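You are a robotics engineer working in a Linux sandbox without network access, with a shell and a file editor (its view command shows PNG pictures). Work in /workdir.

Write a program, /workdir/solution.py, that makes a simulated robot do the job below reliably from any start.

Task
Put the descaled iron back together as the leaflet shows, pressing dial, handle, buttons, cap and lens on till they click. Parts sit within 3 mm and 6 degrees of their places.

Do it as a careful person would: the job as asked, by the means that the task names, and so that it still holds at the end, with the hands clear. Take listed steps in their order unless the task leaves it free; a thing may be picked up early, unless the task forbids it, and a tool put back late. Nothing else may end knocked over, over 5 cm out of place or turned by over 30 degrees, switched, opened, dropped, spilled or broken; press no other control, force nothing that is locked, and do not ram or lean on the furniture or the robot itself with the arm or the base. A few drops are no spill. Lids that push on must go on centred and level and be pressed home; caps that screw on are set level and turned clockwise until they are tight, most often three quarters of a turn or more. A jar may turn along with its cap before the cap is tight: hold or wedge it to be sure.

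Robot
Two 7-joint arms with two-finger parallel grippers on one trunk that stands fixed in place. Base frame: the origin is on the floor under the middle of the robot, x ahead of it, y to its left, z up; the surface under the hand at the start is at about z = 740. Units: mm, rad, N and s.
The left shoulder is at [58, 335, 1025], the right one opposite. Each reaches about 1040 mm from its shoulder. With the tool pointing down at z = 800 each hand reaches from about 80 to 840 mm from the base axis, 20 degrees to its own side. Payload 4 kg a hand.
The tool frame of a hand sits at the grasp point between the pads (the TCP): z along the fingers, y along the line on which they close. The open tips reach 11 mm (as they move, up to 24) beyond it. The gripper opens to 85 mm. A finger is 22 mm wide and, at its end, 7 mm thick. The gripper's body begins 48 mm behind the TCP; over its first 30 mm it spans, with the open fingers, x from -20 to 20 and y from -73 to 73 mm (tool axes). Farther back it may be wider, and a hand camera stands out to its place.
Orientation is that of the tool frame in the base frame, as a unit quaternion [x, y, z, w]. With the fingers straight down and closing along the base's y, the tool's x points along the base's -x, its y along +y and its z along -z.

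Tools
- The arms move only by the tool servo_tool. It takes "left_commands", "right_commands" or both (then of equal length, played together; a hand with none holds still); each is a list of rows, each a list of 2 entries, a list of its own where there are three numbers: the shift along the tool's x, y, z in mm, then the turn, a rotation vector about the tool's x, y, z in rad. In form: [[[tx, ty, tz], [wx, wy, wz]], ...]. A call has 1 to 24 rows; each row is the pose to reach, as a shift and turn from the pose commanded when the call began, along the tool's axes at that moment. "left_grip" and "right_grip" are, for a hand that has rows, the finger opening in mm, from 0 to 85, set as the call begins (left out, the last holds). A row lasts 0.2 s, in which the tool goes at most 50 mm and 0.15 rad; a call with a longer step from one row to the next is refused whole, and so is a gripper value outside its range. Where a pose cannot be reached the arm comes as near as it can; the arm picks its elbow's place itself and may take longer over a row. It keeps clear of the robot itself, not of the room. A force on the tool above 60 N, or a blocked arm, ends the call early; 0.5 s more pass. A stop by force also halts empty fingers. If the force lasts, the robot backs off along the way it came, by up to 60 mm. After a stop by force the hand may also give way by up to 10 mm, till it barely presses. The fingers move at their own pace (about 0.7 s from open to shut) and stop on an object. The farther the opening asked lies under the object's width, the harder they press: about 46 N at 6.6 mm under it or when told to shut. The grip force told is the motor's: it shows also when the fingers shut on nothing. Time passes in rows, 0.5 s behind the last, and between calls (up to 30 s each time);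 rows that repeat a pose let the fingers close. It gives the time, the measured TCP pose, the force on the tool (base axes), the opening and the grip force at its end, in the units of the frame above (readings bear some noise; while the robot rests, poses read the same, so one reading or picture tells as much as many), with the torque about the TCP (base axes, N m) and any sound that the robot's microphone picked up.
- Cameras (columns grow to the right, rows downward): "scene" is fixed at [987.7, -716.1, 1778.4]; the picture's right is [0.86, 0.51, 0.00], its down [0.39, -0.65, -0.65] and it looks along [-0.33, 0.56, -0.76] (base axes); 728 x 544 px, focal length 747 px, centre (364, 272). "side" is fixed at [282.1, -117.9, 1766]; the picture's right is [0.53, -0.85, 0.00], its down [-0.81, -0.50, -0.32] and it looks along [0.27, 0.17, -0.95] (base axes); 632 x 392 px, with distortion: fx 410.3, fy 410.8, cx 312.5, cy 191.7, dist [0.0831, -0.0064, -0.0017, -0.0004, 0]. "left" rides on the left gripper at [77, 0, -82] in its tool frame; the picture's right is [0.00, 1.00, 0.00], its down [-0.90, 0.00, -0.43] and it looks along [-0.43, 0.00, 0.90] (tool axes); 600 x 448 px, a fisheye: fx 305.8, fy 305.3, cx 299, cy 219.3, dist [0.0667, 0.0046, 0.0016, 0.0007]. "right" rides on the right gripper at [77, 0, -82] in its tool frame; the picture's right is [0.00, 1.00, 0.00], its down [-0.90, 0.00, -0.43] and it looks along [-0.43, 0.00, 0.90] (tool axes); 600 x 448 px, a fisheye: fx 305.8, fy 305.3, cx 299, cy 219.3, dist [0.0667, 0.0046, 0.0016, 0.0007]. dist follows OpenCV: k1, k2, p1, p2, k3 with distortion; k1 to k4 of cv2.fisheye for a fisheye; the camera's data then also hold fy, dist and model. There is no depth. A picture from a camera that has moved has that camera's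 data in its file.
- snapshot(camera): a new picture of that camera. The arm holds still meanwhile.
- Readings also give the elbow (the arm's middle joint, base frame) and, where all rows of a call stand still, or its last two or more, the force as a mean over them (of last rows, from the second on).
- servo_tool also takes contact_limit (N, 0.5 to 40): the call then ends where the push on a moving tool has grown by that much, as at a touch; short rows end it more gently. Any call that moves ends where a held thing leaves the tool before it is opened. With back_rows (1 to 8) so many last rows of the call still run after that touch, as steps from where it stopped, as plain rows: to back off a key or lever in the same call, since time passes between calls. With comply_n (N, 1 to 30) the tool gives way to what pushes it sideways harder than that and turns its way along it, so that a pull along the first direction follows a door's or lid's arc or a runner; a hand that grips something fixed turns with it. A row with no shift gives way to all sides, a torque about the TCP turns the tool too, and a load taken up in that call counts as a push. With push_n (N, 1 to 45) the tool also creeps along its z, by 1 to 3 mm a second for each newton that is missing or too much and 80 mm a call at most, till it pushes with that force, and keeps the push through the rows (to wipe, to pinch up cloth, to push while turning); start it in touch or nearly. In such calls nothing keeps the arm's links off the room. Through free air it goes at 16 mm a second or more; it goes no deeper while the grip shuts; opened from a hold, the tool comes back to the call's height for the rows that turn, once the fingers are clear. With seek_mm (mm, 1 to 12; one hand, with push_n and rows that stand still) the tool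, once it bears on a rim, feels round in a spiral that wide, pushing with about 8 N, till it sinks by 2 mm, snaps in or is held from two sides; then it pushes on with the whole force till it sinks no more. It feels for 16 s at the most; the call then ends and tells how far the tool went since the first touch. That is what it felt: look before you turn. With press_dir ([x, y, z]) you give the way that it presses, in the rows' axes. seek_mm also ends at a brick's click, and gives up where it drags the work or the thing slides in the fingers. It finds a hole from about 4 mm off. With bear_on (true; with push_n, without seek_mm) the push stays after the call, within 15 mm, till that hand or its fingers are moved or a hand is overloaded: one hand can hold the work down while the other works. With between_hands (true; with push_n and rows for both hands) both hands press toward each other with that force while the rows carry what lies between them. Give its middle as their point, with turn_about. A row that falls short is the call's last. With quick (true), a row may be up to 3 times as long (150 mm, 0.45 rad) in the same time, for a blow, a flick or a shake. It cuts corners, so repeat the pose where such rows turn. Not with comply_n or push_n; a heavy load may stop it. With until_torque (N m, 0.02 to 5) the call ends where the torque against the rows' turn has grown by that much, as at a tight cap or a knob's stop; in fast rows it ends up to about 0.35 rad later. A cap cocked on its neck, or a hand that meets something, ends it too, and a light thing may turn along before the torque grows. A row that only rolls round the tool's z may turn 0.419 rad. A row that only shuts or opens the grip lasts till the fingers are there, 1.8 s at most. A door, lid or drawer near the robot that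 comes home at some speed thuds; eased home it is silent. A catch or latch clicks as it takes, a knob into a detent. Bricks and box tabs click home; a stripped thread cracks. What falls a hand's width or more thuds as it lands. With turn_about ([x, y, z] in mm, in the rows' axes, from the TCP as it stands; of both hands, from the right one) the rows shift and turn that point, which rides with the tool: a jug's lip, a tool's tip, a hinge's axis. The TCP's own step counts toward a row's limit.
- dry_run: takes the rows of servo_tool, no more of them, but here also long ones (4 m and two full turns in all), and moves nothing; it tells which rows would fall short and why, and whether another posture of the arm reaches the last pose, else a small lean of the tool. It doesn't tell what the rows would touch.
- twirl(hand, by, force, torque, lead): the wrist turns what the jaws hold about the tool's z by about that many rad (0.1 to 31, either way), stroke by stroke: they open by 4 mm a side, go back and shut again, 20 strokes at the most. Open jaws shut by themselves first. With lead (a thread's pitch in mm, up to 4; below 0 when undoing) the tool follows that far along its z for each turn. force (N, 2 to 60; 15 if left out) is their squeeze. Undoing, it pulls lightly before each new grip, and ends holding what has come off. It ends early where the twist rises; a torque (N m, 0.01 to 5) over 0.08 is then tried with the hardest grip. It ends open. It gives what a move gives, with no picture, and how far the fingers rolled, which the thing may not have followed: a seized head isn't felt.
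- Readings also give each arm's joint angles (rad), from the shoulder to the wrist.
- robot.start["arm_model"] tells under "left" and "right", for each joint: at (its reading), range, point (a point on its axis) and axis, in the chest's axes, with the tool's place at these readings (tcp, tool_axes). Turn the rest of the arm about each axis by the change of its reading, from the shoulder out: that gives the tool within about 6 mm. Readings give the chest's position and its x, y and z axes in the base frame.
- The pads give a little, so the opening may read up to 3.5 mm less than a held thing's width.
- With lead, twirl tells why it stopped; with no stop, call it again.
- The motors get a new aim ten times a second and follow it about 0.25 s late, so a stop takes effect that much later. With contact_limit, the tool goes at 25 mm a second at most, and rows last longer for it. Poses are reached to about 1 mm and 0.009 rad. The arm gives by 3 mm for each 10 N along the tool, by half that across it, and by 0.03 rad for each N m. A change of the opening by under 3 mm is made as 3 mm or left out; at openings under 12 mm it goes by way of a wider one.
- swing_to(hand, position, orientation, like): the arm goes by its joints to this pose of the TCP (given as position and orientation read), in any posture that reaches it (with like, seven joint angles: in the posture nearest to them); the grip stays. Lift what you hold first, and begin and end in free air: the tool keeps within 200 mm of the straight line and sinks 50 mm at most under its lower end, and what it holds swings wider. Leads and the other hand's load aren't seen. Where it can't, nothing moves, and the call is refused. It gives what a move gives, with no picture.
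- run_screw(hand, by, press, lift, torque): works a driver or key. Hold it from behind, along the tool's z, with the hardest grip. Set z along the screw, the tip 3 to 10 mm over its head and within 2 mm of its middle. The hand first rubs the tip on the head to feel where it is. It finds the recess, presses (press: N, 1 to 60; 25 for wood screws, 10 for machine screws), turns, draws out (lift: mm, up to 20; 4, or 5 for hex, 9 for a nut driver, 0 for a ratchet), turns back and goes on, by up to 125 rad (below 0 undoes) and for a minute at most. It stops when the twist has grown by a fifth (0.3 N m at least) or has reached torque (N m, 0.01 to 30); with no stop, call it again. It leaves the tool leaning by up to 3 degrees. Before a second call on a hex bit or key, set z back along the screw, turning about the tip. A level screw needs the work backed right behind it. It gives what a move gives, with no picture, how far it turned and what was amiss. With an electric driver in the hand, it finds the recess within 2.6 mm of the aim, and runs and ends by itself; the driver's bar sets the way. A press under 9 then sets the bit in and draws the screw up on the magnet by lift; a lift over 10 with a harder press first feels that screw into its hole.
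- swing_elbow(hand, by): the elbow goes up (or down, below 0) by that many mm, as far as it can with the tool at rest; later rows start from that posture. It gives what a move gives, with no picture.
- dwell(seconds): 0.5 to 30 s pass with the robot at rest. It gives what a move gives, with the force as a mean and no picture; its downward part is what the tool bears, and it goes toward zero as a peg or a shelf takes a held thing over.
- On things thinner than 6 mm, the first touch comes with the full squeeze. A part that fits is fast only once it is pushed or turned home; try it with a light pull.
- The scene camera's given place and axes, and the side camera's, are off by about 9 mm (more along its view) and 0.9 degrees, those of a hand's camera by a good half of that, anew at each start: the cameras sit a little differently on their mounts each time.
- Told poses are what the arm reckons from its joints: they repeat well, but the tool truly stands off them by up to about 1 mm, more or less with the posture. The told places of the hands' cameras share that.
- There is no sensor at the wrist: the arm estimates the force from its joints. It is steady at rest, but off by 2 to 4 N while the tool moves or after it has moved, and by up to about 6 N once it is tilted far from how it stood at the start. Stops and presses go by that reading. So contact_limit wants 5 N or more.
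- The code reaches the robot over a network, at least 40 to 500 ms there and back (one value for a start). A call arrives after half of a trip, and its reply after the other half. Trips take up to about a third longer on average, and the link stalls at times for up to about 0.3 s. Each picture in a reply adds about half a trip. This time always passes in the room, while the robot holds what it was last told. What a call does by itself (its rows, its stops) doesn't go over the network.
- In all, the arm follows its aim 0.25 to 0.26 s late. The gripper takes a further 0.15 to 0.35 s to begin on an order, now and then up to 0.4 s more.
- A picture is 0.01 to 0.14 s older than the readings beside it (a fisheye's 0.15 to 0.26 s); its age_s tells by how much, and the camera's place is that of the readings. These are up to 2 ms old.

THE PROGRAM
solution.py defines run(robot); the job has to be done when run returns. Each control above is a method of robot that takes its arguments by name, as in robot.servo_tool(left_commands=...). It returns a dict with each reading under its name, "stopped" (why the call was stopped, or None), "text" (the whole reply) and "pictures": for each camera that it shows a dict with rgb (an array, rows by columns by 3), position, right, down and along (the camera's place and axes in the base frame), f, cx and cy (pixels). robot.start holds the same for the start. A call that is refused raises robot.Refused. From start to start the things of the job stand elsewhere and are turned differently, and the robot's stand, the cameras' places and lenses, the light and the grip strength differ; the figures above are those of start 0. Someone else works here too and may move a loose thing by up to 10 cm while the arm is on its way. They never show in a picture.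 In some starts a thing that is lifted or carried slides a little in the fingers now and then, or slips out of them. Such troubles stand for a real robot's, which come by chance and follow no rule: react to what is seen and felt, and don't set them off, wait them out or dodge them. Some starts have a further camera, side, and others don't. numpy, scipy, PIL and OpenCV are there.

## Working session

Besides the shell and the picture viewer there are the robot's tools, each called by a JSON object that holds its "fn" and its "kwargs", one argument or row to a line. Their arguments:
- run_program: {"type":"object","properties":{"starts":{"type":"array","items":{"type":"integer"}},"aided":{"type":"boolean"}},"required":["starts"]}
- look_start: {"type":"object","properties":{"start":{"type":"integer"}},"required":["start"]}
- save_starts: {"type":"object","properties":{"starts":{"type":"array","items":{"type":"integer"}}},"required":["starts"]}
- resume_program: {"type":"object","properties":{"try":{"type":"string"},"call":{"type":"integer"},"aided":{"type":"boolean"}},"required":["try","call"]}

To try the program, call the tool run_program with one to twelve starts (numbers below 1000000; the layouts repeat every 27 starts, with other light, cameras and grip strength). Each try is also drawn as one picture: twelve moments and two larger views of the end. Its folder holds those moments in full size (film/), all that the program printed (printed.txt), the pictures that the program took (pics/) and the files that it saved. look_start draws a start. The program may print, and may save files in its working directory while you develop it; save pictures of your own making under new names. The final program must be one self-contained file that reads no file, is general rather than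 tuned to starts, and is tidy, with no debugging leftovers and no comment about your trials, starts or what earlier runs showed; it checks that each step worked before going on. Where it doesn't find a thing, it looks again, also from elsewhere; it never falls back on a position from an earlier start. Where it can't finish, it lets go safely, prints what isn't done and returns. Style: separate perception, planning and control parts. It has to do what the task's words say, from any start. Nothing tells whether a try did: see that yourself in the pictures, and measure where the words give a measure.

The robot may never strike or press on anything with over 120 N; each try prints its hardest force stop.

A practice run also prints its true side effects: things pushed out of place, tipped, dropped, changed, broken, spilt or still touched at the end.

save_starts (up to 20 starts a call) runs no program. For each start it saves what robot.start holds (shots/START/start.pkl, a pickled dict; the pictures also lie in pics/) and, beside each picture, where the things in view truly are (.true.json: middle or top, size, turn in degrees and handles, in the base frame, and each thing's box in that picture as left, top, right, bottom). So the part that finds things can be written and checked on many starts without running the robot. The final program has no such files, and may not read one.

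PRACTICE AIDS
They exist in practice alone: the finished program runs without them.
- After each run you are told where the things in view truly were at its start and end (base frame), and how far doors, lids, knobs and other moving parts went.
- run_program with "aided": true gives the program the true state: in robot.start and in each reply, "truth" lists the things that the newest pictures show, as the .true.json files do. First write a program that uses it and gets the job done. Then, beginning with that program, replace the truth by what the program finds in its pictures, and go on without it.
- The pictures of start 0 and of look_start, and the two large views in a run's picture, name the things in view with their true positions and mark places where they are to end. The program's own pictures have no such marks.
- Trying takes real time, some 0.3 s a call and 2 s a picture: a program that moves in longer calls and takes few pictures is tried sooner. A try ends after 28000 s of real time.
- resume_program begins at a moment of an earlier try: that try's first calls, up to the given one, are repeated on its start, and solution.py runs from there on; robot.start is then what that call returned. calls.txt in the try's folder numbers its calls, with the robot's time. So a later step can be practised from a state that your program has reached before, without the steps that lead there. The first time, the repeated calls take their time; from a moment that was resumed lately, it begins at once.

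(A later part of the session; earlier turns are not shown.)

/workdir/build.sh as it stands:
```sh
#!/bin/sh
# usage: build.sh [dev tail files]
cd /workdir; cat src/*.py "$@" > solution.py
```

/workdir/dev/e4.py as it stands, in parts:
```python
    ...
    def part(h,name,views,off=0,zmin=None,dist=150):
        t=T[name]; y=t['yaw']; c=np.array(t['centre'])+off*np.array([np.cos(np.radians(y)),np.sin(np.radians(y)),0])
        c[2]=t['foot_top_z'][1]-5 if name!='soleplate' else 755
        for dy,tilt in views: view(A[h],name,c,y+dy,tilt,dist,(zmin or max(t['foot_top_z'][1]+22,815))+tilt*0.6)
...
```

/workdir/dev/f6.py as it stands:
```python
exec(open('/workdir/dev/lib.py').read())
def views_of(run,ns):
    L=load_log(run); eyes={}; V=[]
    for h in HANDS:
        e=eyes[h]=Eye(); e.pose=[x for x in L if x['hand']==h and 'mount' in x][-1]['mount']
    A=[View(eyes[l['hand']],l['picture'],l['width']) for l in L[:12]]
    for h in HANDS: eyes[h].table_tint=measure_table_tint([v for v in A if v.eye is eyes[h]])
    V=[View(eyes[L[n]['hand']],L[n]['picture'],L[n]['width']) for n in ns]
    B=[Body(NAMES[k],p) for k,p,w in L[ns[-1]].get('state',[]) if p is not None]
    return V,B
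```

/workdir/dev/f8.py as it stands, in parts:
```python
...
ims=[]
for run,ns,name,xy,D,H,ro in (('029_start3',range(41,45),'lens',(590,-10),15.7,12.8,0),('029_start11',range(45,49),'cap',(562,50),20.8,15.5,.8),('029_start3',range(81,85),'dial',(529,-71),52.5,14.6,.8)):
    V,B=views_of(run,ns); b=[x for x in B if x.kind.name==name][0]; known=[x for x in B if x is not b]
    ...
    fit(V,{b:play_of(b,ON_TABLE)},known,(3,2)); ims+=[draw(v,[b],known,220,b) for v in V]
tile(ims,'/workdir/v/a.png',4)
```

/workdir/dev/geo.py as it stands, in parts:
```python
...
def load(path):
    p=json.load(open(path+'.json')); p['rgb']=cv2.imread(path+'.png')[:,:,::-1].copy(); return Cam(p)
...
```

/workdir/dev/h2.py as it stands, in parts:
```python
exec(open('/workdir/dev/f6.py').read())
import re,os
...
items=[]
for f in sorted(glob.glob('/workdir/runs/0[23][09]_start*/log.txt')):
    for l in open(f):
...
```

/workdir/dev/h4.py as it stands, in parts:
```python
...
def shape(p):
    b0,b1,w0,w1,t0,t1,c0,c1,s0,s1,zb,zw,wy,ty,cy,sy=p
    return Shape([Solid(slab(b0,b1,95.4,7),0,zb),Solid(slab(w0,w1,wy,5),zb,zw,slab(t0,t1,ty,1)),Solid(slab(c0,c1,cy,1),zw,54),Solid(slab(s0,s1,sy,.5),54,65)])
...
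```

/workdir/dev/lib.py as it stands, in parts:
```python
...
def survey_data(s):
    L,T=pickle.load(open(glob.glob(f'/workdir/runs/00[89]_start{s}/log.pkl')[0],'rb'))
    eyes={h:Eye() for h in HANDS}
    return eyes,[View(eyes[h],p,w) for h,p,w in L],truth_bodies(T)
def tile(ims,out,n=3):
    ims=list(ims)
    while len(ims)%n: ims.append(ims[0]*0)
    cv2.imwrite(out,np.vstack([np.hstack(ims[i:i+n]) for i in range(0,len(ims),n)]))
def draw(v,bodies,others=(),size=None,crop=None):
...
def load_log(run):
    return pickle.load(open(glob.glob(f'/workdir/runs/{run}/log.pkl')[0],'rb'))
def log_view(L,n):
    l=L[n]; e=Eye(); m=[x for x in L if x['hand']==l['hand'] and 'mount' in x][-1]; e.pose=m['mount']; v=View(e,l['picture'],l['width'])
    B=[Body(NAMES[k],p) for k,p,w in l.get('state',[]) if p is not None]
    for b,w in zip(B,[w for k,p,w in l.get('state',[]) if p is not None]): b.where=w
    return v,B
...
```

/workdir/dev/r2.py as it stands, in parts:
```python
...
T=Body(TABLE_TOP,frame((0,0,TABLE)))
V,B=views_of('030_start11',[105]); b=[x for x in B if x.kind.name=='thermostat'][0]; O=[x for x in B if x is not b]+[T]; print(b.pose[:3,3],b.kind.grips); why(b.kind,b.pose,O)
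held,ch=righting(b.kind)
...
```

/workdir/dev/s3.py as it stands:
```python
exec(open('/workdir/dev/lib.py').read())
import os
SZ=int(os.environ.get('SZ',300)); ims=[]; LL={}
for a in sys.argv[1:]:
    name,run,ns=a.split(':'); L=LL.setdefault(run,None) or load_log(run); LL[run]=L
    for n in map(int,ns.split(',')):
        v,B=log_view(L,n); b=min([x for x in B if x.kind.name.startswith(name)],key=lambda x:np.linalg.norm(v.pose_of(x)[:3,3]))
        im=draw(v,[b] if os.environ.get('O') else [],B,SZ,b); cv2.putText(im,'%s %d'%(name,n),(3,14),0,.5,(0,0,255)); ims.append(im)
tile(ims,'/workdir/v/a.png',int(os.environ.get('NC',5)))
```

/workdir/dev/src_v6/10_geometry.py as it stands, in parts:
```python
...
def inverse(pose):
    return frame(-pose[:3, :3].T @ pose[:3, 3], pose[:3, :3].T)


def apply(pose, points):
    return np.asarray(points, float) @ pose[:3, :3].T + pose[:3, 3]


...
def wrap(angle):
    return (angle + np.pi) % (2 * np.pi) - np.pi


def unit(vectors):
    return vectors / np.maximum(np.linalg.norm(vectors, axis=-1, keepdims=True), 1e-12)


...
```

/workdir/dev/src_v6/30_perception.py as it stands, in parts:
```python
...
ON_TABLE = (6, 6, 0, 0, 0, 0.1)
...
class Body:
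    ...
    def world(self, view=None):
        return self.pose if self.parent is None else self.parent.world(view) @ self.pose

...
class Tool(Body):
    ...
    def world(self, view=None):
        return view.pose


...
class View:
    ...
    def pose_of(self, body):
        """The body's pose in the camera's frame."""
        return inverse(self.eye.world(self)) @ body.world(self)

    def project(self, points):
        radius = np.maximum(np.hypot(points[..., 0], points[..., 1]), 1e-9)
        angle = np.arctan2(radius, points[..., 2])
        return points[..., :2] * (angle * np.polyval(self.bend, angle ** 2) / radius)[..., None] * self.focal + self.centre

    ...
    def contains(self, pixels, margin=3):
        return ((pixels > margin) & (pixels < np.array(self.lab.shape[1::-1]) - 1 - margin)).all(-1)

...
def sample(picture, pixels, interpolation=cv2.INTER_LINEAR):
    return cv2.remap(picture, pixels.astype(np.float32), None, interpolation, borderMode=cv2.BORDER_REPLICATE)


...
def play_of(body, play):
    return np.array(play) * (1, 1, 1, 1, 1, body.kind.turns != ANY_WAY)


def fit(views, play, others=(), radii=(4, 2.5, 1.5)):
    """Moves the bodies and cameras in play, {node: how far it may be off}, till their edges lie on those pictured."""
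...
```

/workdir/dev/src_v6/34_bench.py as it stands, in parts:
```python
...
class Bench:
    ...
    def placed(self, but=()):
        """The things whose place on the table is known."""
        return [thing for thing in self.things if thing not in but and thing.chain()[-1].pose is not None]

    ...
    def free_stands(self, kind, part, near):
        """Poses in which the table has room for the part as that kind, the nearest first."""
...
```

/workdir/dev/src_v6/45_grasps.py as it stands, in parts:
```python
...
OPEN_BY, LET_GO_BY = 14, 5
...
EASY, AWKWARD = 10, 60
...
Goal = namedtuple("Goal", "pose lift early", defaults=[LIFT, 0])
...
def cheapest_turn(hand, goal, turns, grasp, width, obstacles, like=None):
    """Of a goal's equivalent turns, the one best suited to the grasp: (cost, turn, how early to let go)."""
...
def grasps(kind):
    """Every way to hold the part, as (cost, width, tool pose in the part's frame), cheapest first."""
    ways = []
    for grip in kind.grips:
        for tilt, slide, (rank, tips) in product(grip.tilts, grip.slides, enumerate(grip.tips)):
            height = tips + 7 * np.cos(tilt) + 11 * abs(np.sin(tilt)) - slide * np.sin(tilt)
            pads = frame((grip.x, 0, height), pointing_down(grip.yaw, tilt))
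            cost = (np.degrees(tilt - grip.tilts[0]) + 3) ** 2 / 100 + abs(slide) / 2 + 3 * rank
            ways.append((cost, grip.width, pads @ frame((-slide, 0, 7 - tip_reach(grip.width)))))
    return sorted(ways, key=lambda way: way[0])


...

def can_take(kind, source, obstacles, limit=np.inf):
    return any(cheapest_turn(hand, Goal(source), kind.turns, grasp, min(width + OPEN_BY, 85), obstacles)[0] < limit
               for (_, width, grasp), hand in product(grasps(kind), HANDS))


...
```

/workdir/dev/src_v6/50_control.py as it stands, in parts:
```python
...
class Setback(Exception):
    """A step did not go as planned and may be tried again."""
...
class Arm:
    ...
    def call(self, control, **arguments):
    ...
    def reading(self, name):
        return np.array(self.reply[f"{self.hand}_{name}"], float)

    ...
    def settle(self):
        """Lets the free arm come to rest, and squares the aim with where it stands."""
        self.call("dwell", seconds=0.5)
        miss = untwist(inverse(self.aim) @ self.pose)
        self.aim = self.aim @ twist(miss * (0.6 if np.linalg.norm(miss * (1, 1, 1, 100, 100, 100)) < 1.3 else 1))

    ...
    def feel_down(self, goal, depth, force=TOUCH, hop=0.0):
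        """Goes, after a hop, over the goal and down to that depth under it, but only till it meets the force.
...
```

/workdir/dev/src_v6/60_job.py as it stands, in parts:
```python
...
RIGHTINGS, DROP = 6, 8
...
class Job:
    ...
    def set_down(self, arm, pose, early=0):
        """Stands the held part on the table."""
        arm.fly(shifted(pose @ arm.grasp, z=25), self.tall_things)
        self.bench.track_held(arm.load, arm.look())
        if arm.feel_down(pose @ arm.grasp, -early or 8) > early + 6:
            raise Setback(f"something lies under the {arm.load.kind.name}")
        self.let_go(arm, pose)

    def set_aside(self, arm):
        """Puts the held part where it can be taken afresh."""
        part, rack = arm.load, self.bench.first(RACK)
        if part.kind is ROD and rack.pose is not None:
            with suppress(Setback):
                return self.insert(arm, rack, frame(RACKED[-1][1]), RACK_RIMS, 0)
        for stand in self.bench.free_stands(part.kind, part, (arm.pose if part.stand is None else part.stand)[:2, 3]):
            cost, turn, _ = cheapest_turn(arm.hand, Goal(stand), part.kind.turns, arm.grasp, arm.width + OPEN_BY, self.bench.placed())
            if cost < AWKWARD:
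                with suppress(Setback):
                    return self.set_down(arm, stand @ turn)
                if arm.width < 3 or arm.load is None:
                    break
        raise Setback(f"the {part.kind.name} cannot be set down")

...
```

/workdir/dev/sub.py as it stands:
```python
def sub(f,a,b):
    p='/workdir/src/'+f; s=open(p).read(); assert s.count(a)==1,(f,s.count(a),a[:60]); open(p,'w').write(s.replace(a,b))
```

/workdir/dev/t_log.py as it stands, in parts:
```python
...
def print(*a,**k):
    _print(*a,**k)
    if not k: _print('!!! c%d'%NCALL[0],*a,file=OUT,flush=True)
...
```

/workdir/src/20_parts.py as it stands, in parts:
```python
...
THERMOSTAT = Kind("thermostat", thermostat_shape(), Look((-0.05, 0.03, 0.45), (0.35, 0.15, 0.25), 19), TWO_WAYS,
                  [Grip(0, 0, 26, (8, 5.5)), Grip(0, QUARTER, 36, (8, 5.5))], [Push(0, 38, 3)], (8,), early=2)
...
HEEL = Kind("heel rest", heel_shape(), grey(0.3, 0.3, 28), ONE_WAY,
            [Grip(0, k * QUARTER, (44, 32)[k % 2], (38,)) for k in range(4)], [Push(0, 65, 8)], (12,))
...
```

```bash
cd /workdir; python3 - <<'E'
exec(open('dev/sub.py').read())
sub('50_control.py','''        self.call("dwell", seconds=0.5)
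        miss =''','''        for _ in range(4):
            before = self.reading("position")
            self.call("dwell", seconds=0.5)
            if np.linalg.norm(self.reading("position") - before) < 1.5:
                break
        miss =''')
sub('45_grasps.py','''+ abs(slide) / 2 + 3 * rank''','''+ abs(slide) / 2 + 3 * rank + 15 * (tilt < -0.9)''')
sub('60_job.py','''        if arm.feel_down(pose @ arm.grasp, -early or 8) > early + 6:''','''        if arm.feel_down(pose @ arm.grasp, -early or 8) > DROP + 6:''')
sub('60_job.py','''        for stand in self.bench.free_stands(part.kind, part, (arm.pose if part.stand is None else part.stand)[:2, 3]):
            cost, turn, _ = cheapest_turn(arm.hand, Goal(stand), part.kind.turns, arm.grasp, arm.width + OPEN_BY, self.bench.placed())
            if cost < AWKWARD:
                with suppress(Setback):
                    return self.set_down(arm, stand @ turn)
                if arm.width < 3 or arm.load is None:
                    break
        raise Setback(f"the {part.kind.name} cannot be set down")''','''        stands = self.bench.free_stands(part.kind, part, (arm.pose if part.stand is None else part.stand)[:2, 3])
        poses = reachable_stands(arm.hand, part.kind, arm.grasp, arm.width + OPEN_BY, stands, self.bench.placed())
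        for pose in islice(poses, 0, 30, 10):
            with suppress(Setback):
                return self.set_down(arm, pose)
            if arm.width < 3 or arm.load is None:
                break
        raise Setback(f"the {part.kind.name} cannot be set down")''')
sub('45_grasps.py','''def can_take(kind''','''def reachable_stands(hand, kind, grasp, width, stands, obstacles):
    """Those of the stands on which the hand can set down what it holds, each in its best turn."""
    for stand in stands:
        cost, turn, _ = cheapest_turn(hand, Goal(stand), kind.turns, grasp, width, obstacles)
        if cost < AWKWARD:
            yield stand @ turn


def can_take(kind''')
E
(timeout 550 python3 dev/r1.py 1 > /tmp/r1.txt 2>&1 &) ; timeout 560 python3 dev/d4.py 2>&1 | cut -c1-220 | tail -20; cat /tmp/r1.txt | cut -c1-260
```

```text
(no output)
```

```bash
cd /workdir; cat dev/d4.py; cat /tmp/r1.txt; ps aux --sort=-%cpu | head -5; nproc; echo $OMP_NUM_THREADS
```

```text
exec(open('/workdir/dev/lib.py').read())
cal=pickle.load(open('/workdir/dev/cal.pkl','rb'))
for s in map(int,sys.argv[1:]):
    t0=time.time(); eyes,V,B=survey_data(s); b=Bench(list(eyes.values())); b.take_stock(V); out=[]
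    for t in b.things:
        if t.kind is LEAFLET: out.append('leaf %s'%(None if t.pose is None else (t.pose[:2,3].round().tolist(),round(np.degrees(yaw_of(t.pose)))),)); continue
        if t.chain()[-1].pose is None: out.append(t.kind.name+' MISSING'); continue
        T=min([x for x in B if x.kind is t.kind],key=lambda x:np.linalg.norm((x.pose-t.world())[:2,3])); d=np.linalg.norm((T.pose-t.world())[:2,3])
        a=0 if t.kind.turns==ANY_WAY else abs(np.degrees(wrap((yaw_of(T.pose)-yaw_of(t.world()))*t.kind.turns)/t.kind.turns))
        if d>2.2 or a>2: out.append('%s %.1f mm %.0f deg'%(t.kind.name,d,a))
    print(s,'%ds'%(time.time()-t0),'dM %.1f'%max(np.linalg.norm((eyes[h].pose-cal[s][0][h])[:3,3]) for h in HANDS),out,flush=True)
thermostat 36 (680,-190) L4 Mc0 t-0 j0.2 q0.7 c16 t25 j0.3 q2.3 0s | (740,-130) L3 c28 t-60 j0.2 q2.6 0s | (740,-250) L4 Mc0 t-7 j0.2 q1.1 c16 t25 j0.3 q2.3 0s | (740,-310) L3 Mc2 t-7 j0.3 q1.6 c16 t25 j0.3 q2.3 0s
thermostat 26 (680,110) L4 Mc1 t-0 j0.2 q0.6 c31 t30 j0.4 q2.7 0s | (770,-220) L4 c12 t25 j0.2 q2.5 0s | (590,20) L4 c11 t35 j0.2 q2.5 0s | (530,50) L4 c17 t35 j0.2 q2.7 0s
seal 16 (560,-340) L4 c10 t25 j0.1 q2.5 0s | (710,80) L4 c9 t30 j0.2 q2.4 0s | (620,20) L4 Mc12 t-0 j0.2 q0.6 c8 t30 j0.1 q2.4 0s | (620,-220) L4 c9 t30 j0.2 q2.5 0s
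heel rest 38 (620,-340) L4 Mc0 t-7 j0.1 q1.1 c20 t-55 j0.3 q2.5 0s | (650,80) L4 Mc0 t-7 j0.2 q1.9 c20 t-55 j0.3 q2.5 0s | (590,20) L4 c4 t25 j0.2 q2.6 0s | (710,110) L4 c9 t25 j0.4 q2.2 0s
USER       PID %CPU %MEM    VSZ   RSS TTY      STAT START   TIME COMMAND
root        51  0.9  0.0      0     0 ?        S     2026  13:05 [kswapd0]
root     22074  0.3  0.0      0     0 ?        I    01:36   0:21 [kdamond.0]
2
```

```bash
cd /workdir; export OMP_NUM_THREADS=1 OPENBLAS_NUM_THREADS=1; timeout 570 python3 dev/d4.py 0 1 2 3 4 5 6 7 8 9 10 11 12 13 2>&1 | cut -c1-220; tail -n +5 /tmp/r1.txt | cut -c1-260
```

```text
0 45s dM 0.1 ['leaf ([842.0, 119.0], 1)', 'heel rest 1.1 mm 180 deg']
1 48s dM 1.0 ['leaf ([856.0, 179.0], -1)', 'heel rest 1.4 mm 179 deg']
2 38s dM 1.1 ['leaf ([850.0, 243.0], 13)', 'heel rest 1.1 mm 179 deg']
3 39s dM 0.4 ['leaf ([873.0, 108.0], -9)']
4 41s dM 1.0 ['soleplate 2.5 mm 0 deg', 'leaf ([776.0, 26.0], 6)', 'heel rest 1.3 mm 180 deg', 'cap 2.7 mm 0 deg']
5 48s dM 1.9 ['skirt 3.6 mm 0 deg', 'soleplate 2.6 mm 0 deg', 'handle 2.7 mm 0 deg', 'leaf ([822.0, -107.0], 11)', 'heel rest 3.4 mm 179 deg']
6 48s dM 0.9 ['leaf ([927.0, -47.0], 13)', 'heel rest 0.7 mm 180 deg']
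7 49s dM 1.1 ['leaf ([765.0, 242.0], -11)', 'tank 2.6 mm 0 deg', 'heel rest 0.9 mm 180 deg']
8 39s dM 2.7 ['leaf ([816.0, 19.0], -1)']
9 42s dM 2.3 ['leaf ([781.0, -27.0], 1)', 'heel rest 0.7 mm 180 deg']
10 47s dM 1.3 ['leaf ([851.0, 168.0], 0)', 'heel rest 0.7 mm 180 deg']
11 44s dM 1.1 ['leaf ([844.0, 64.0], -6)', 'tank 3.2 mm 0 deg', 'button 2.4 mm 0 deg', 'thermostat 3.4 mm 1 deg', 'lens 3.2 mm 0 deg']
dial 52 (650,-310) L3 c21 t25 j0.4 q2.4 0s | (800,-280) L4 c19 t25 j0.2 q2.4 0s | (770,-280) L4 Mc1 t-14 j0.1 q1.3 c18 t25 j0.4 q2.4 0s | (710,50) L4 c13 t35 j0.2 q2.2 0s
dial 15 (680,-190) L3 c7 t35 j0.2 q2.5 0s | (650,-250) L4 c12 t30 j0.3 q2.5 0s | (740,-130) L3 c11 t30 j0.2 q2.5 0s | (710,-280) L4 c28 t-65 j0.1 q2.4 0s
pump 13 (620,-220) L3 Mc7 t-0 j0.1 q1.7 c9 t30 j0.1 q2.4 0s | (530,50) L4 c9 t25 j0.2 q2.3 0s | (680,-160) L4 c11 t30 j0.2 q2.5 0s | (560,50) L4 c12 t25 j0.3 q2.4 0s
button 18 (650,80) L4 c20 t30 j0.2 q2.3 0s | (530,290) L3 c37 t30 j0.2 q2.6 0s | (740,-160) L3 Mc15 t-7 j0.2 q0.7 c25 t25 j0.4 q2.4 0s | (620,-250) L4 c31 t25 j0.4 q2.7 0s
button 14 (560,50) L4 c35 t-55 j0.2 q2.5 0s | (590,110) L4 c34 t-60 j0.2 q2.4 0s | (770,-190) L1 c37 t35 j0.2 q2.7 0s | (500,-340) L4 c39 t-60 j0.3 q2.7 0s
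rod 16 (650,-190) L4 Mc15 t-0 j0.3 q0.4 c7 t30 j0.2 q2.2 0s | (650,50) L4 c9 t25 j0.2 q2.3 0s | (680,-250) L3 Mc15 t-7 j0.1 q0.7 c7 t30 j0.2 q2.2 0s | (770,-220) L4 c14 t30 j0.2 q2.5 0s
lens 16 (560,290) L3 Mc16 t-0 j0.1 q1.9 c26 t25 j0.4 q2.4 0s | (680,110) L4 Mc15 t-7 j0.1 q0.7 c26 t25 j0.4 q2.4 0s | (530,-190) L4 c20 t35 j0.2 q2.1 0s | (560,-310) L3 Mc16 t-0 j0.1 q1.8 c26 t25 j0.4 q2.4 1s
lens 13 (740,-100) L3 c38 t-55 j0.2 q2.6 0s | (440,-160) L4 c45 t-60 j0.2 q2.7 0s | (770,-310) L3 c55 t-65 j0.2 q2.4 0s | (740,-310) L4 c39 t-65 j0.4 q2.3 1s
cap 21 (710,-100) L4 c26 t25 j0.1 q2.7 0s | (740,-280) L4 c26 t25 j0.4 q2.3 0s | (740,-280) L4 c19 t30 j0.2 q2.4 0s | (530,-40) L4 c27 t35 j0.2 q2.5 0s
cap 16 (800,-250) L4 c24 t35 j0.2 q2.5 0s | (560,-340) L4 c34 t-60 j0.3 q2.5 0s | (680,110) L4 c33 t-60 j0.2 q2.5 0s | (500,-190) L4 c56 t-65 j0.2 q2.6 1s
```

```bash
cd /workdir; python3 - <<'E'
exec(open('/workdir/dev/lib.py').read())
for run in sorted(glob.glob('runs/02[4-7]_start*')):
    try: L=pickle.load(open(run+'/log.pkl','rb'))
    except Exception as e: continue
    T={}
    for l in L:
        for t in l['truth'] or (): T[t['name'].split()[-1]]=t
    txt=open(run+'/log.txt').read()
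    print(run,'heel-sole',round((T['rest']['yaw']-T['soleplate']['yaw']+90)%360-90),'thermo-sole',round((T['thermostat']['yaw']-T['soleplate']['yaw']+90)%360-90),'handle press',[l.split()[2:6] for l in txt.split('\n') if 'PRESS handle' in l].__repr__().replace("'","").replace(',','').replace(' click','')[:200])
E
./build.sh dev/t_log.py; python3 -c "exec(open('solution.py').read().split('import pickle')[0])"; cp -r src dev/src_v7
```

```text
runs/024_start1 heel-sole 82 thermo-sole 134 handle press []
runs/024_start10 heel-sole 0 thermo-sole 181 handle press [[x-42 gap0.3 True]]
runs/024_start11 heel-sole 180 thermo-sole 180 handle press []
runs/024_start12 heel-sole 180 thermo-sole 0 handle press []
runs/024_start13 heel-sole 1 thermo-sole 2 handle press [[x-42 gap0.9 True]]
runs/024_start2 heel-sole 0 thermo-sole 1 handle press [[x-42 gap0.7 False] [x-54 gap0.7 False] [x-30 gap0.7 False] [x-42 gap0.2 True]]
runs/024_start4 heel-sole 180 thermo-sole 180 handle press [[x-42 gap0.3 False] [x-54 gap0.2 False] [x-30 gap0.2 False]]
runs/024_start5 heel-sole 34 thermo-sole 0 handle press []
runs/024_start6 heel-sole 180 thermo-sole 1 handle press []
runs/024_start7 heel-sole 66 thermo-sole 195 handle press [[x-42 gap-0.7 False] [x-54 gap-0.5 False] [x-30 gap-0.3 False]]
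runs/024_start8 heel-sole 27 thermo-sole 187 handle press []
runs/024_start9 heel-sole 216 thermo-sole -58 handle press []
runs/025_start6 heel-sole 55 thermo-sole -51 handle press []
runs/026_start6 heel-sole 55 thermo-sole -51 handle press []
runs/027_start1 heel-sole -1 thermo-sole 180 handle press [[x-42 gap0.2 True]]
runs/027_start4 heel-sole 0 thermo-sole 181 handle press [[x-42 gap0.3 False] [x-42 gap0.3 True]]
runs/027_start5 heel-sole 0 thermo-sole 0 handle press [[x-42 gap0.3 True]]
runs/027_start7 heel-sole 0 thermo-sole 181 handle press [[x-42 gap-0.1 True]]
runs/027_start8 heel-sole 0 thermo-sole 181 handle press [[x-42 gap0.9 False] [x-42 gap0.9 True]]
runs/027_start9 heel-sole 0 thermo-sole 2 handle press [[x-42 gap-0.2 True]]
```

```bash
cd /workdir; cat > dev/s5.py <<'E'
exec(open('/workdir/dev/lib.py').read())
ims=[]
def shots(run,key,kind,maxn,ns=None):
    L=load_log(run); out=[]
    for n,l in enumerate(L):
        if 'state' not in l or ns and n not in ns: continue
        T=[t for t in l['truth'] or () if t['name'].endswith(key) and not t.get('tilt')]
        if not T: continue
        v,B=log_view(L,n); b=[x for x in B if x.kind is kind]
        if not b or b[0].where=='iron': continue
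        b=b[0]; p=v.pose_of(b)
        if np.linalg.norm(p[:3,3])>230 or not v.contains(v.project(apply(p,kind.shape.corners))).all(): continue
        eye=v.eye.world(v)[:3,3]-b.pose[:3,3]; az=np.degrees(wrap(np.arctan2(eye[1],eye[0])-np.radians(T[0]['yaw'])))
        im=draw(v,[],B,260,b); cv2.putText(im,'%s %d az%d'%(run[-7:],n,az),(3,14),0,.5,(0,0,255)); out.append(im)
    return out[:maxn]
ims+=shots('030_start11','rest',HEEL,4,range(209,213))+shots('029_start3','rest',HEEL,4,range(77,81))
for r in ('027_start1','027_start5'): ims+=shots(r,'rest',HEEL,2)
ims+=shots('030_start2','thermostat',THERMOSTAT,3,range(48,51))
for r in ('027_start1','027_start5','027_start7'): ims+=shots(r,'thermostat',THERMOSTAT,1)
tile(ims,'/workdir/v/a.png',6)
E
python3 dev/s5.py
```

```text
(no output)
```

View /workdir/v/a.png

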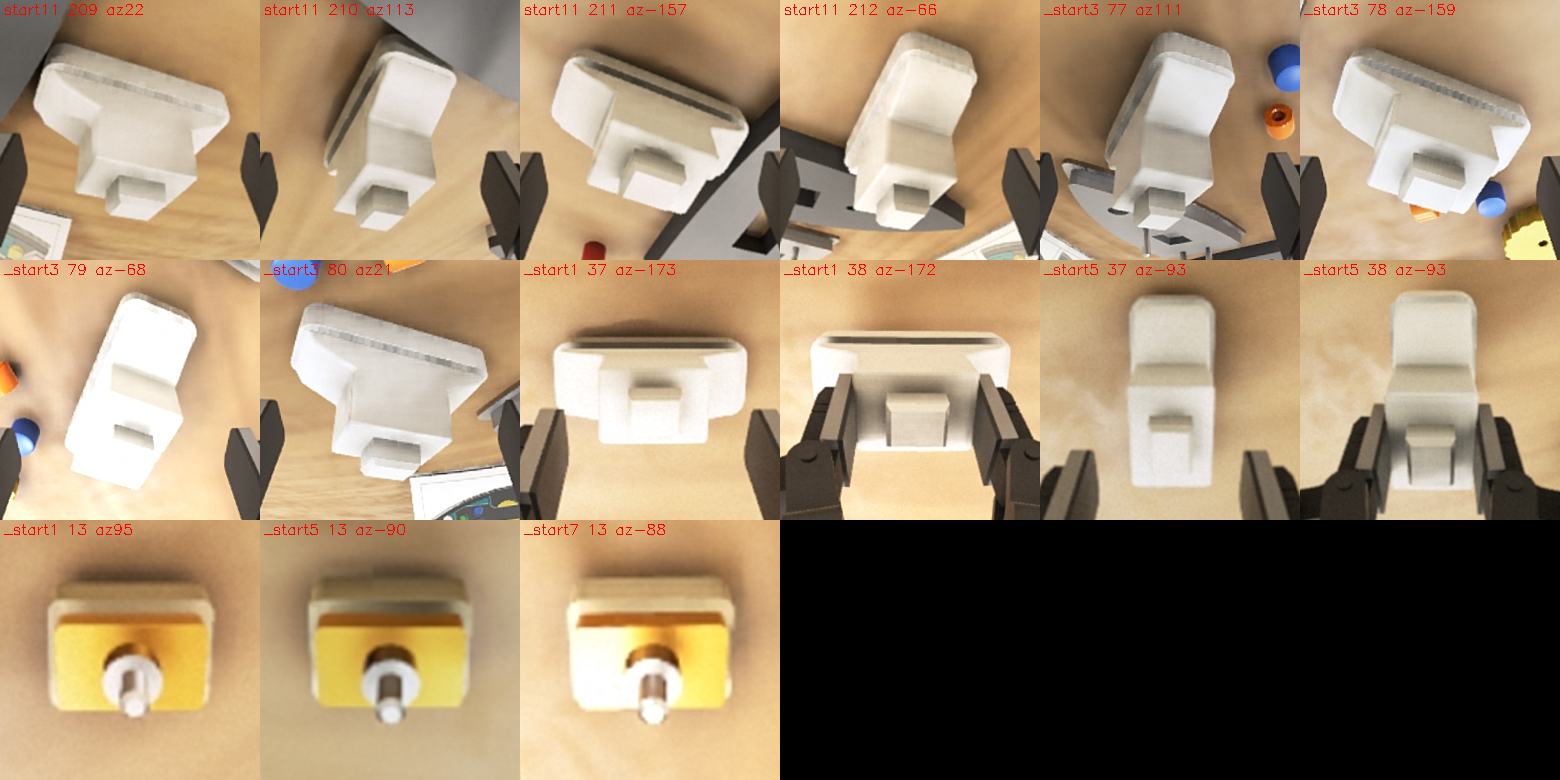

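```bash
cd /workdir; cat > dev/s6.py <<'E'
exec(open('/workdir/dev/f6.py').read())
ims=[]
for run,ns in (('030_start11',range(209,213)),('029_start3',range(77,81))):
    V,B=views_of(run,ns); b=[x for x in B if x.kind is HEEL][0]; fit(V,{b:play_of(b,ON_TABLE)},B,(4,2,1.5))
    for v in V:
        p=v.pose_of(b); e=inverse(p)[:3,3]; s=np.sign(e[0])
        if abs(unit(e)[0])<.4: continue
        y,z=np.meshgrid(np.arange(-52,52,.25),np.arange(24,-2,-.25)); P=np.stack([np.full(y.shape,19*s),y,z],-1)
        im=(sample(v.rgb,v.project(apply(p,P)))[:,:,::-1]*255).astype('u1').copy()
        for zz in (0,5,10,15,20): cv2.putText(im,'-%d'%zz,(0,int((24-zz)*4)+4),0,.35,(0,0,255))
        ims.append(im)
tile(ims,'/workdir/v/b.png',4)
E
python3 dev/s6.py; SZ=208 NC=8 python3 dev/s3.py thermostat:030_start2:41,42,43,48,49,50 thermostat:030_start11:93,94,95,96,101,102,103,104 seal:030_start12:72,73,64,65,66,67 pump:030_start3:177,178,169,171; python3 -c "
import cv2,numpy as np
cv2.imwrite('/workdir/v/a.png',np.vstack([cv2.imread('/workdir/v/b.png'),cv2.imread('/workdir/v/a.png')]))"
```

```text
(no output)
```

View /workdir/v/a.png

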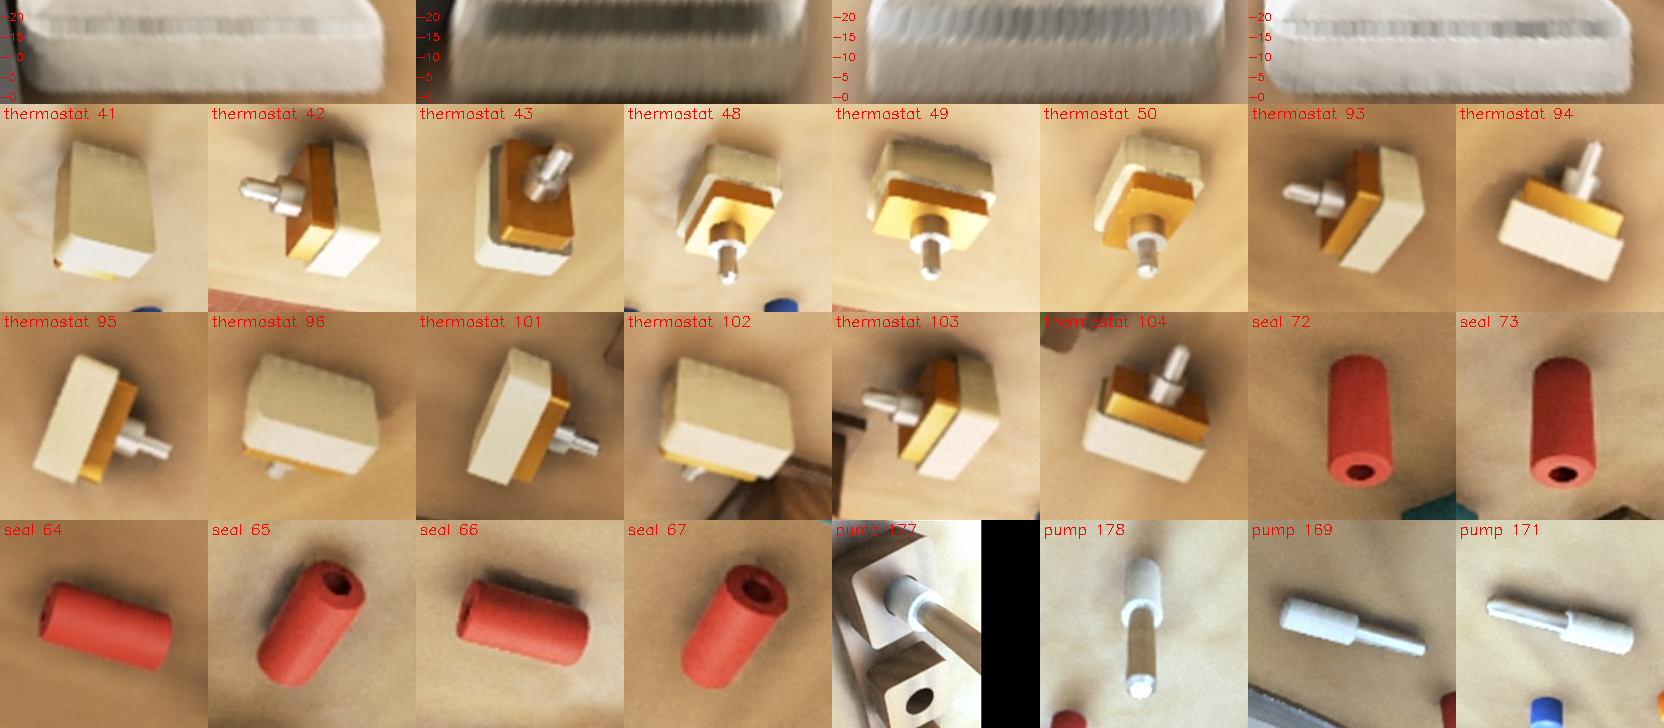

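```bash
cd /workdir; cat > dev/s7.py <<'E'
exec(open('/workdir/dev/lib.py').read())
ims={0:[],1:[]}
for run in sorted(glob.glob('runs/02[2-7]_start*')):
    try: L=pickle.load(open(run+'/log.pkl','rb'))
    except Exception: continue
    got=0
    for n,l in enumerate(L):
        if 'state' not in l: continue
        T=[t for t in l['truth'] or () if t['name'].endswith('rest') and not t.get('tilt')]
        if not T: continue
        try: v,B=log_view(L,n)
        except Exception: continue
        b=[x for x in B if x.kind is HEEL]
        if not b or b[0].where!='loose': continue
        b=b[0]; p=v.pose_of(b)
        if np.linalg.norm(p[:3,3])>190 or not v.contains(v.project(apply(p,HEEL.shape.corners))).all(): continue
        eye=v.eye.world(v)[:3,3]-b.pose[:3,3]; az=np.degrees(wrap(np.arctan2(eye[1],eye[0])-np.radians(T[0]['yaw'])))
        if 40<abs(az)<140 or got: continue
        got=1; im=draw(v,[],B,220,b); cv2.putText(im,'%s %d az%d el%d'%(run[5:].replace('start',''),n,az,np.degrees(np.arcsin(unit(eye)[2]))),(3,14),0,.45,(0,0,255)); ims[abs(az)>90].append(im)
print(len(ims[0]),len(ims[1])); n=7
tile([*(ims[0]+[ims[1][0]*0]*n)[:n],*ims[1][:n]],'/workdir/v/a.png',n)
E
python3 dev/s7.py
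```

```text
0 0Traceback (most recent call last):
  File "/workdir/dev/s7.py", line 21, in <module>
    tile([*(ims[0]+[ims[1][0]*0]*n)[:n],*ims[1][:n]],'/workdir/v/a.png',n)
                    ~~~~~~^^^
IndexError: list index out of range
```

View /workdir/v/a.png

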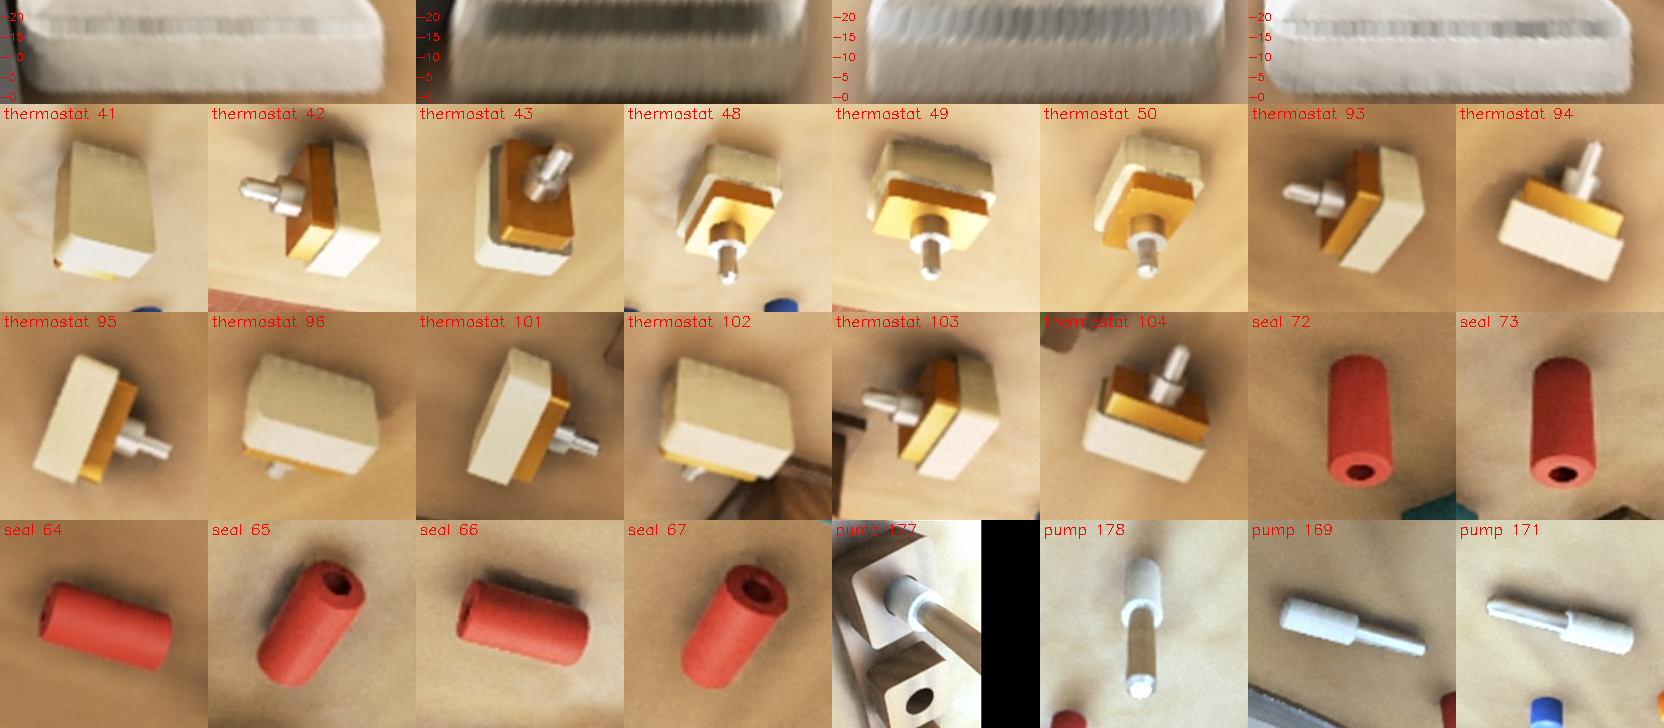

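```bash
cd /workdir; sed -i 's/>190 or/>260 or/; s/ims={0:\[\],1:\[\]}/ims={False:[],True:[]}/; s/ims\[abs(az)>90\]/ims[bool(abs(az)>90)]/; s/ or not v.contains(v.project(apply(p,HEEL.shape.corners))).all()/ or abs(v.project(p[:3,3])[0]-299)>40/; s/^        except Exception: continue/        except KeyError: continue/' dev/s7.py; sed -i "s#glob.glob('runs/#glob.glob('/workdir/runs/#; s/run\[5:\]/run[14:]/" dev/s7.py; python3 dev/s7.py
```

```text
4 6
```

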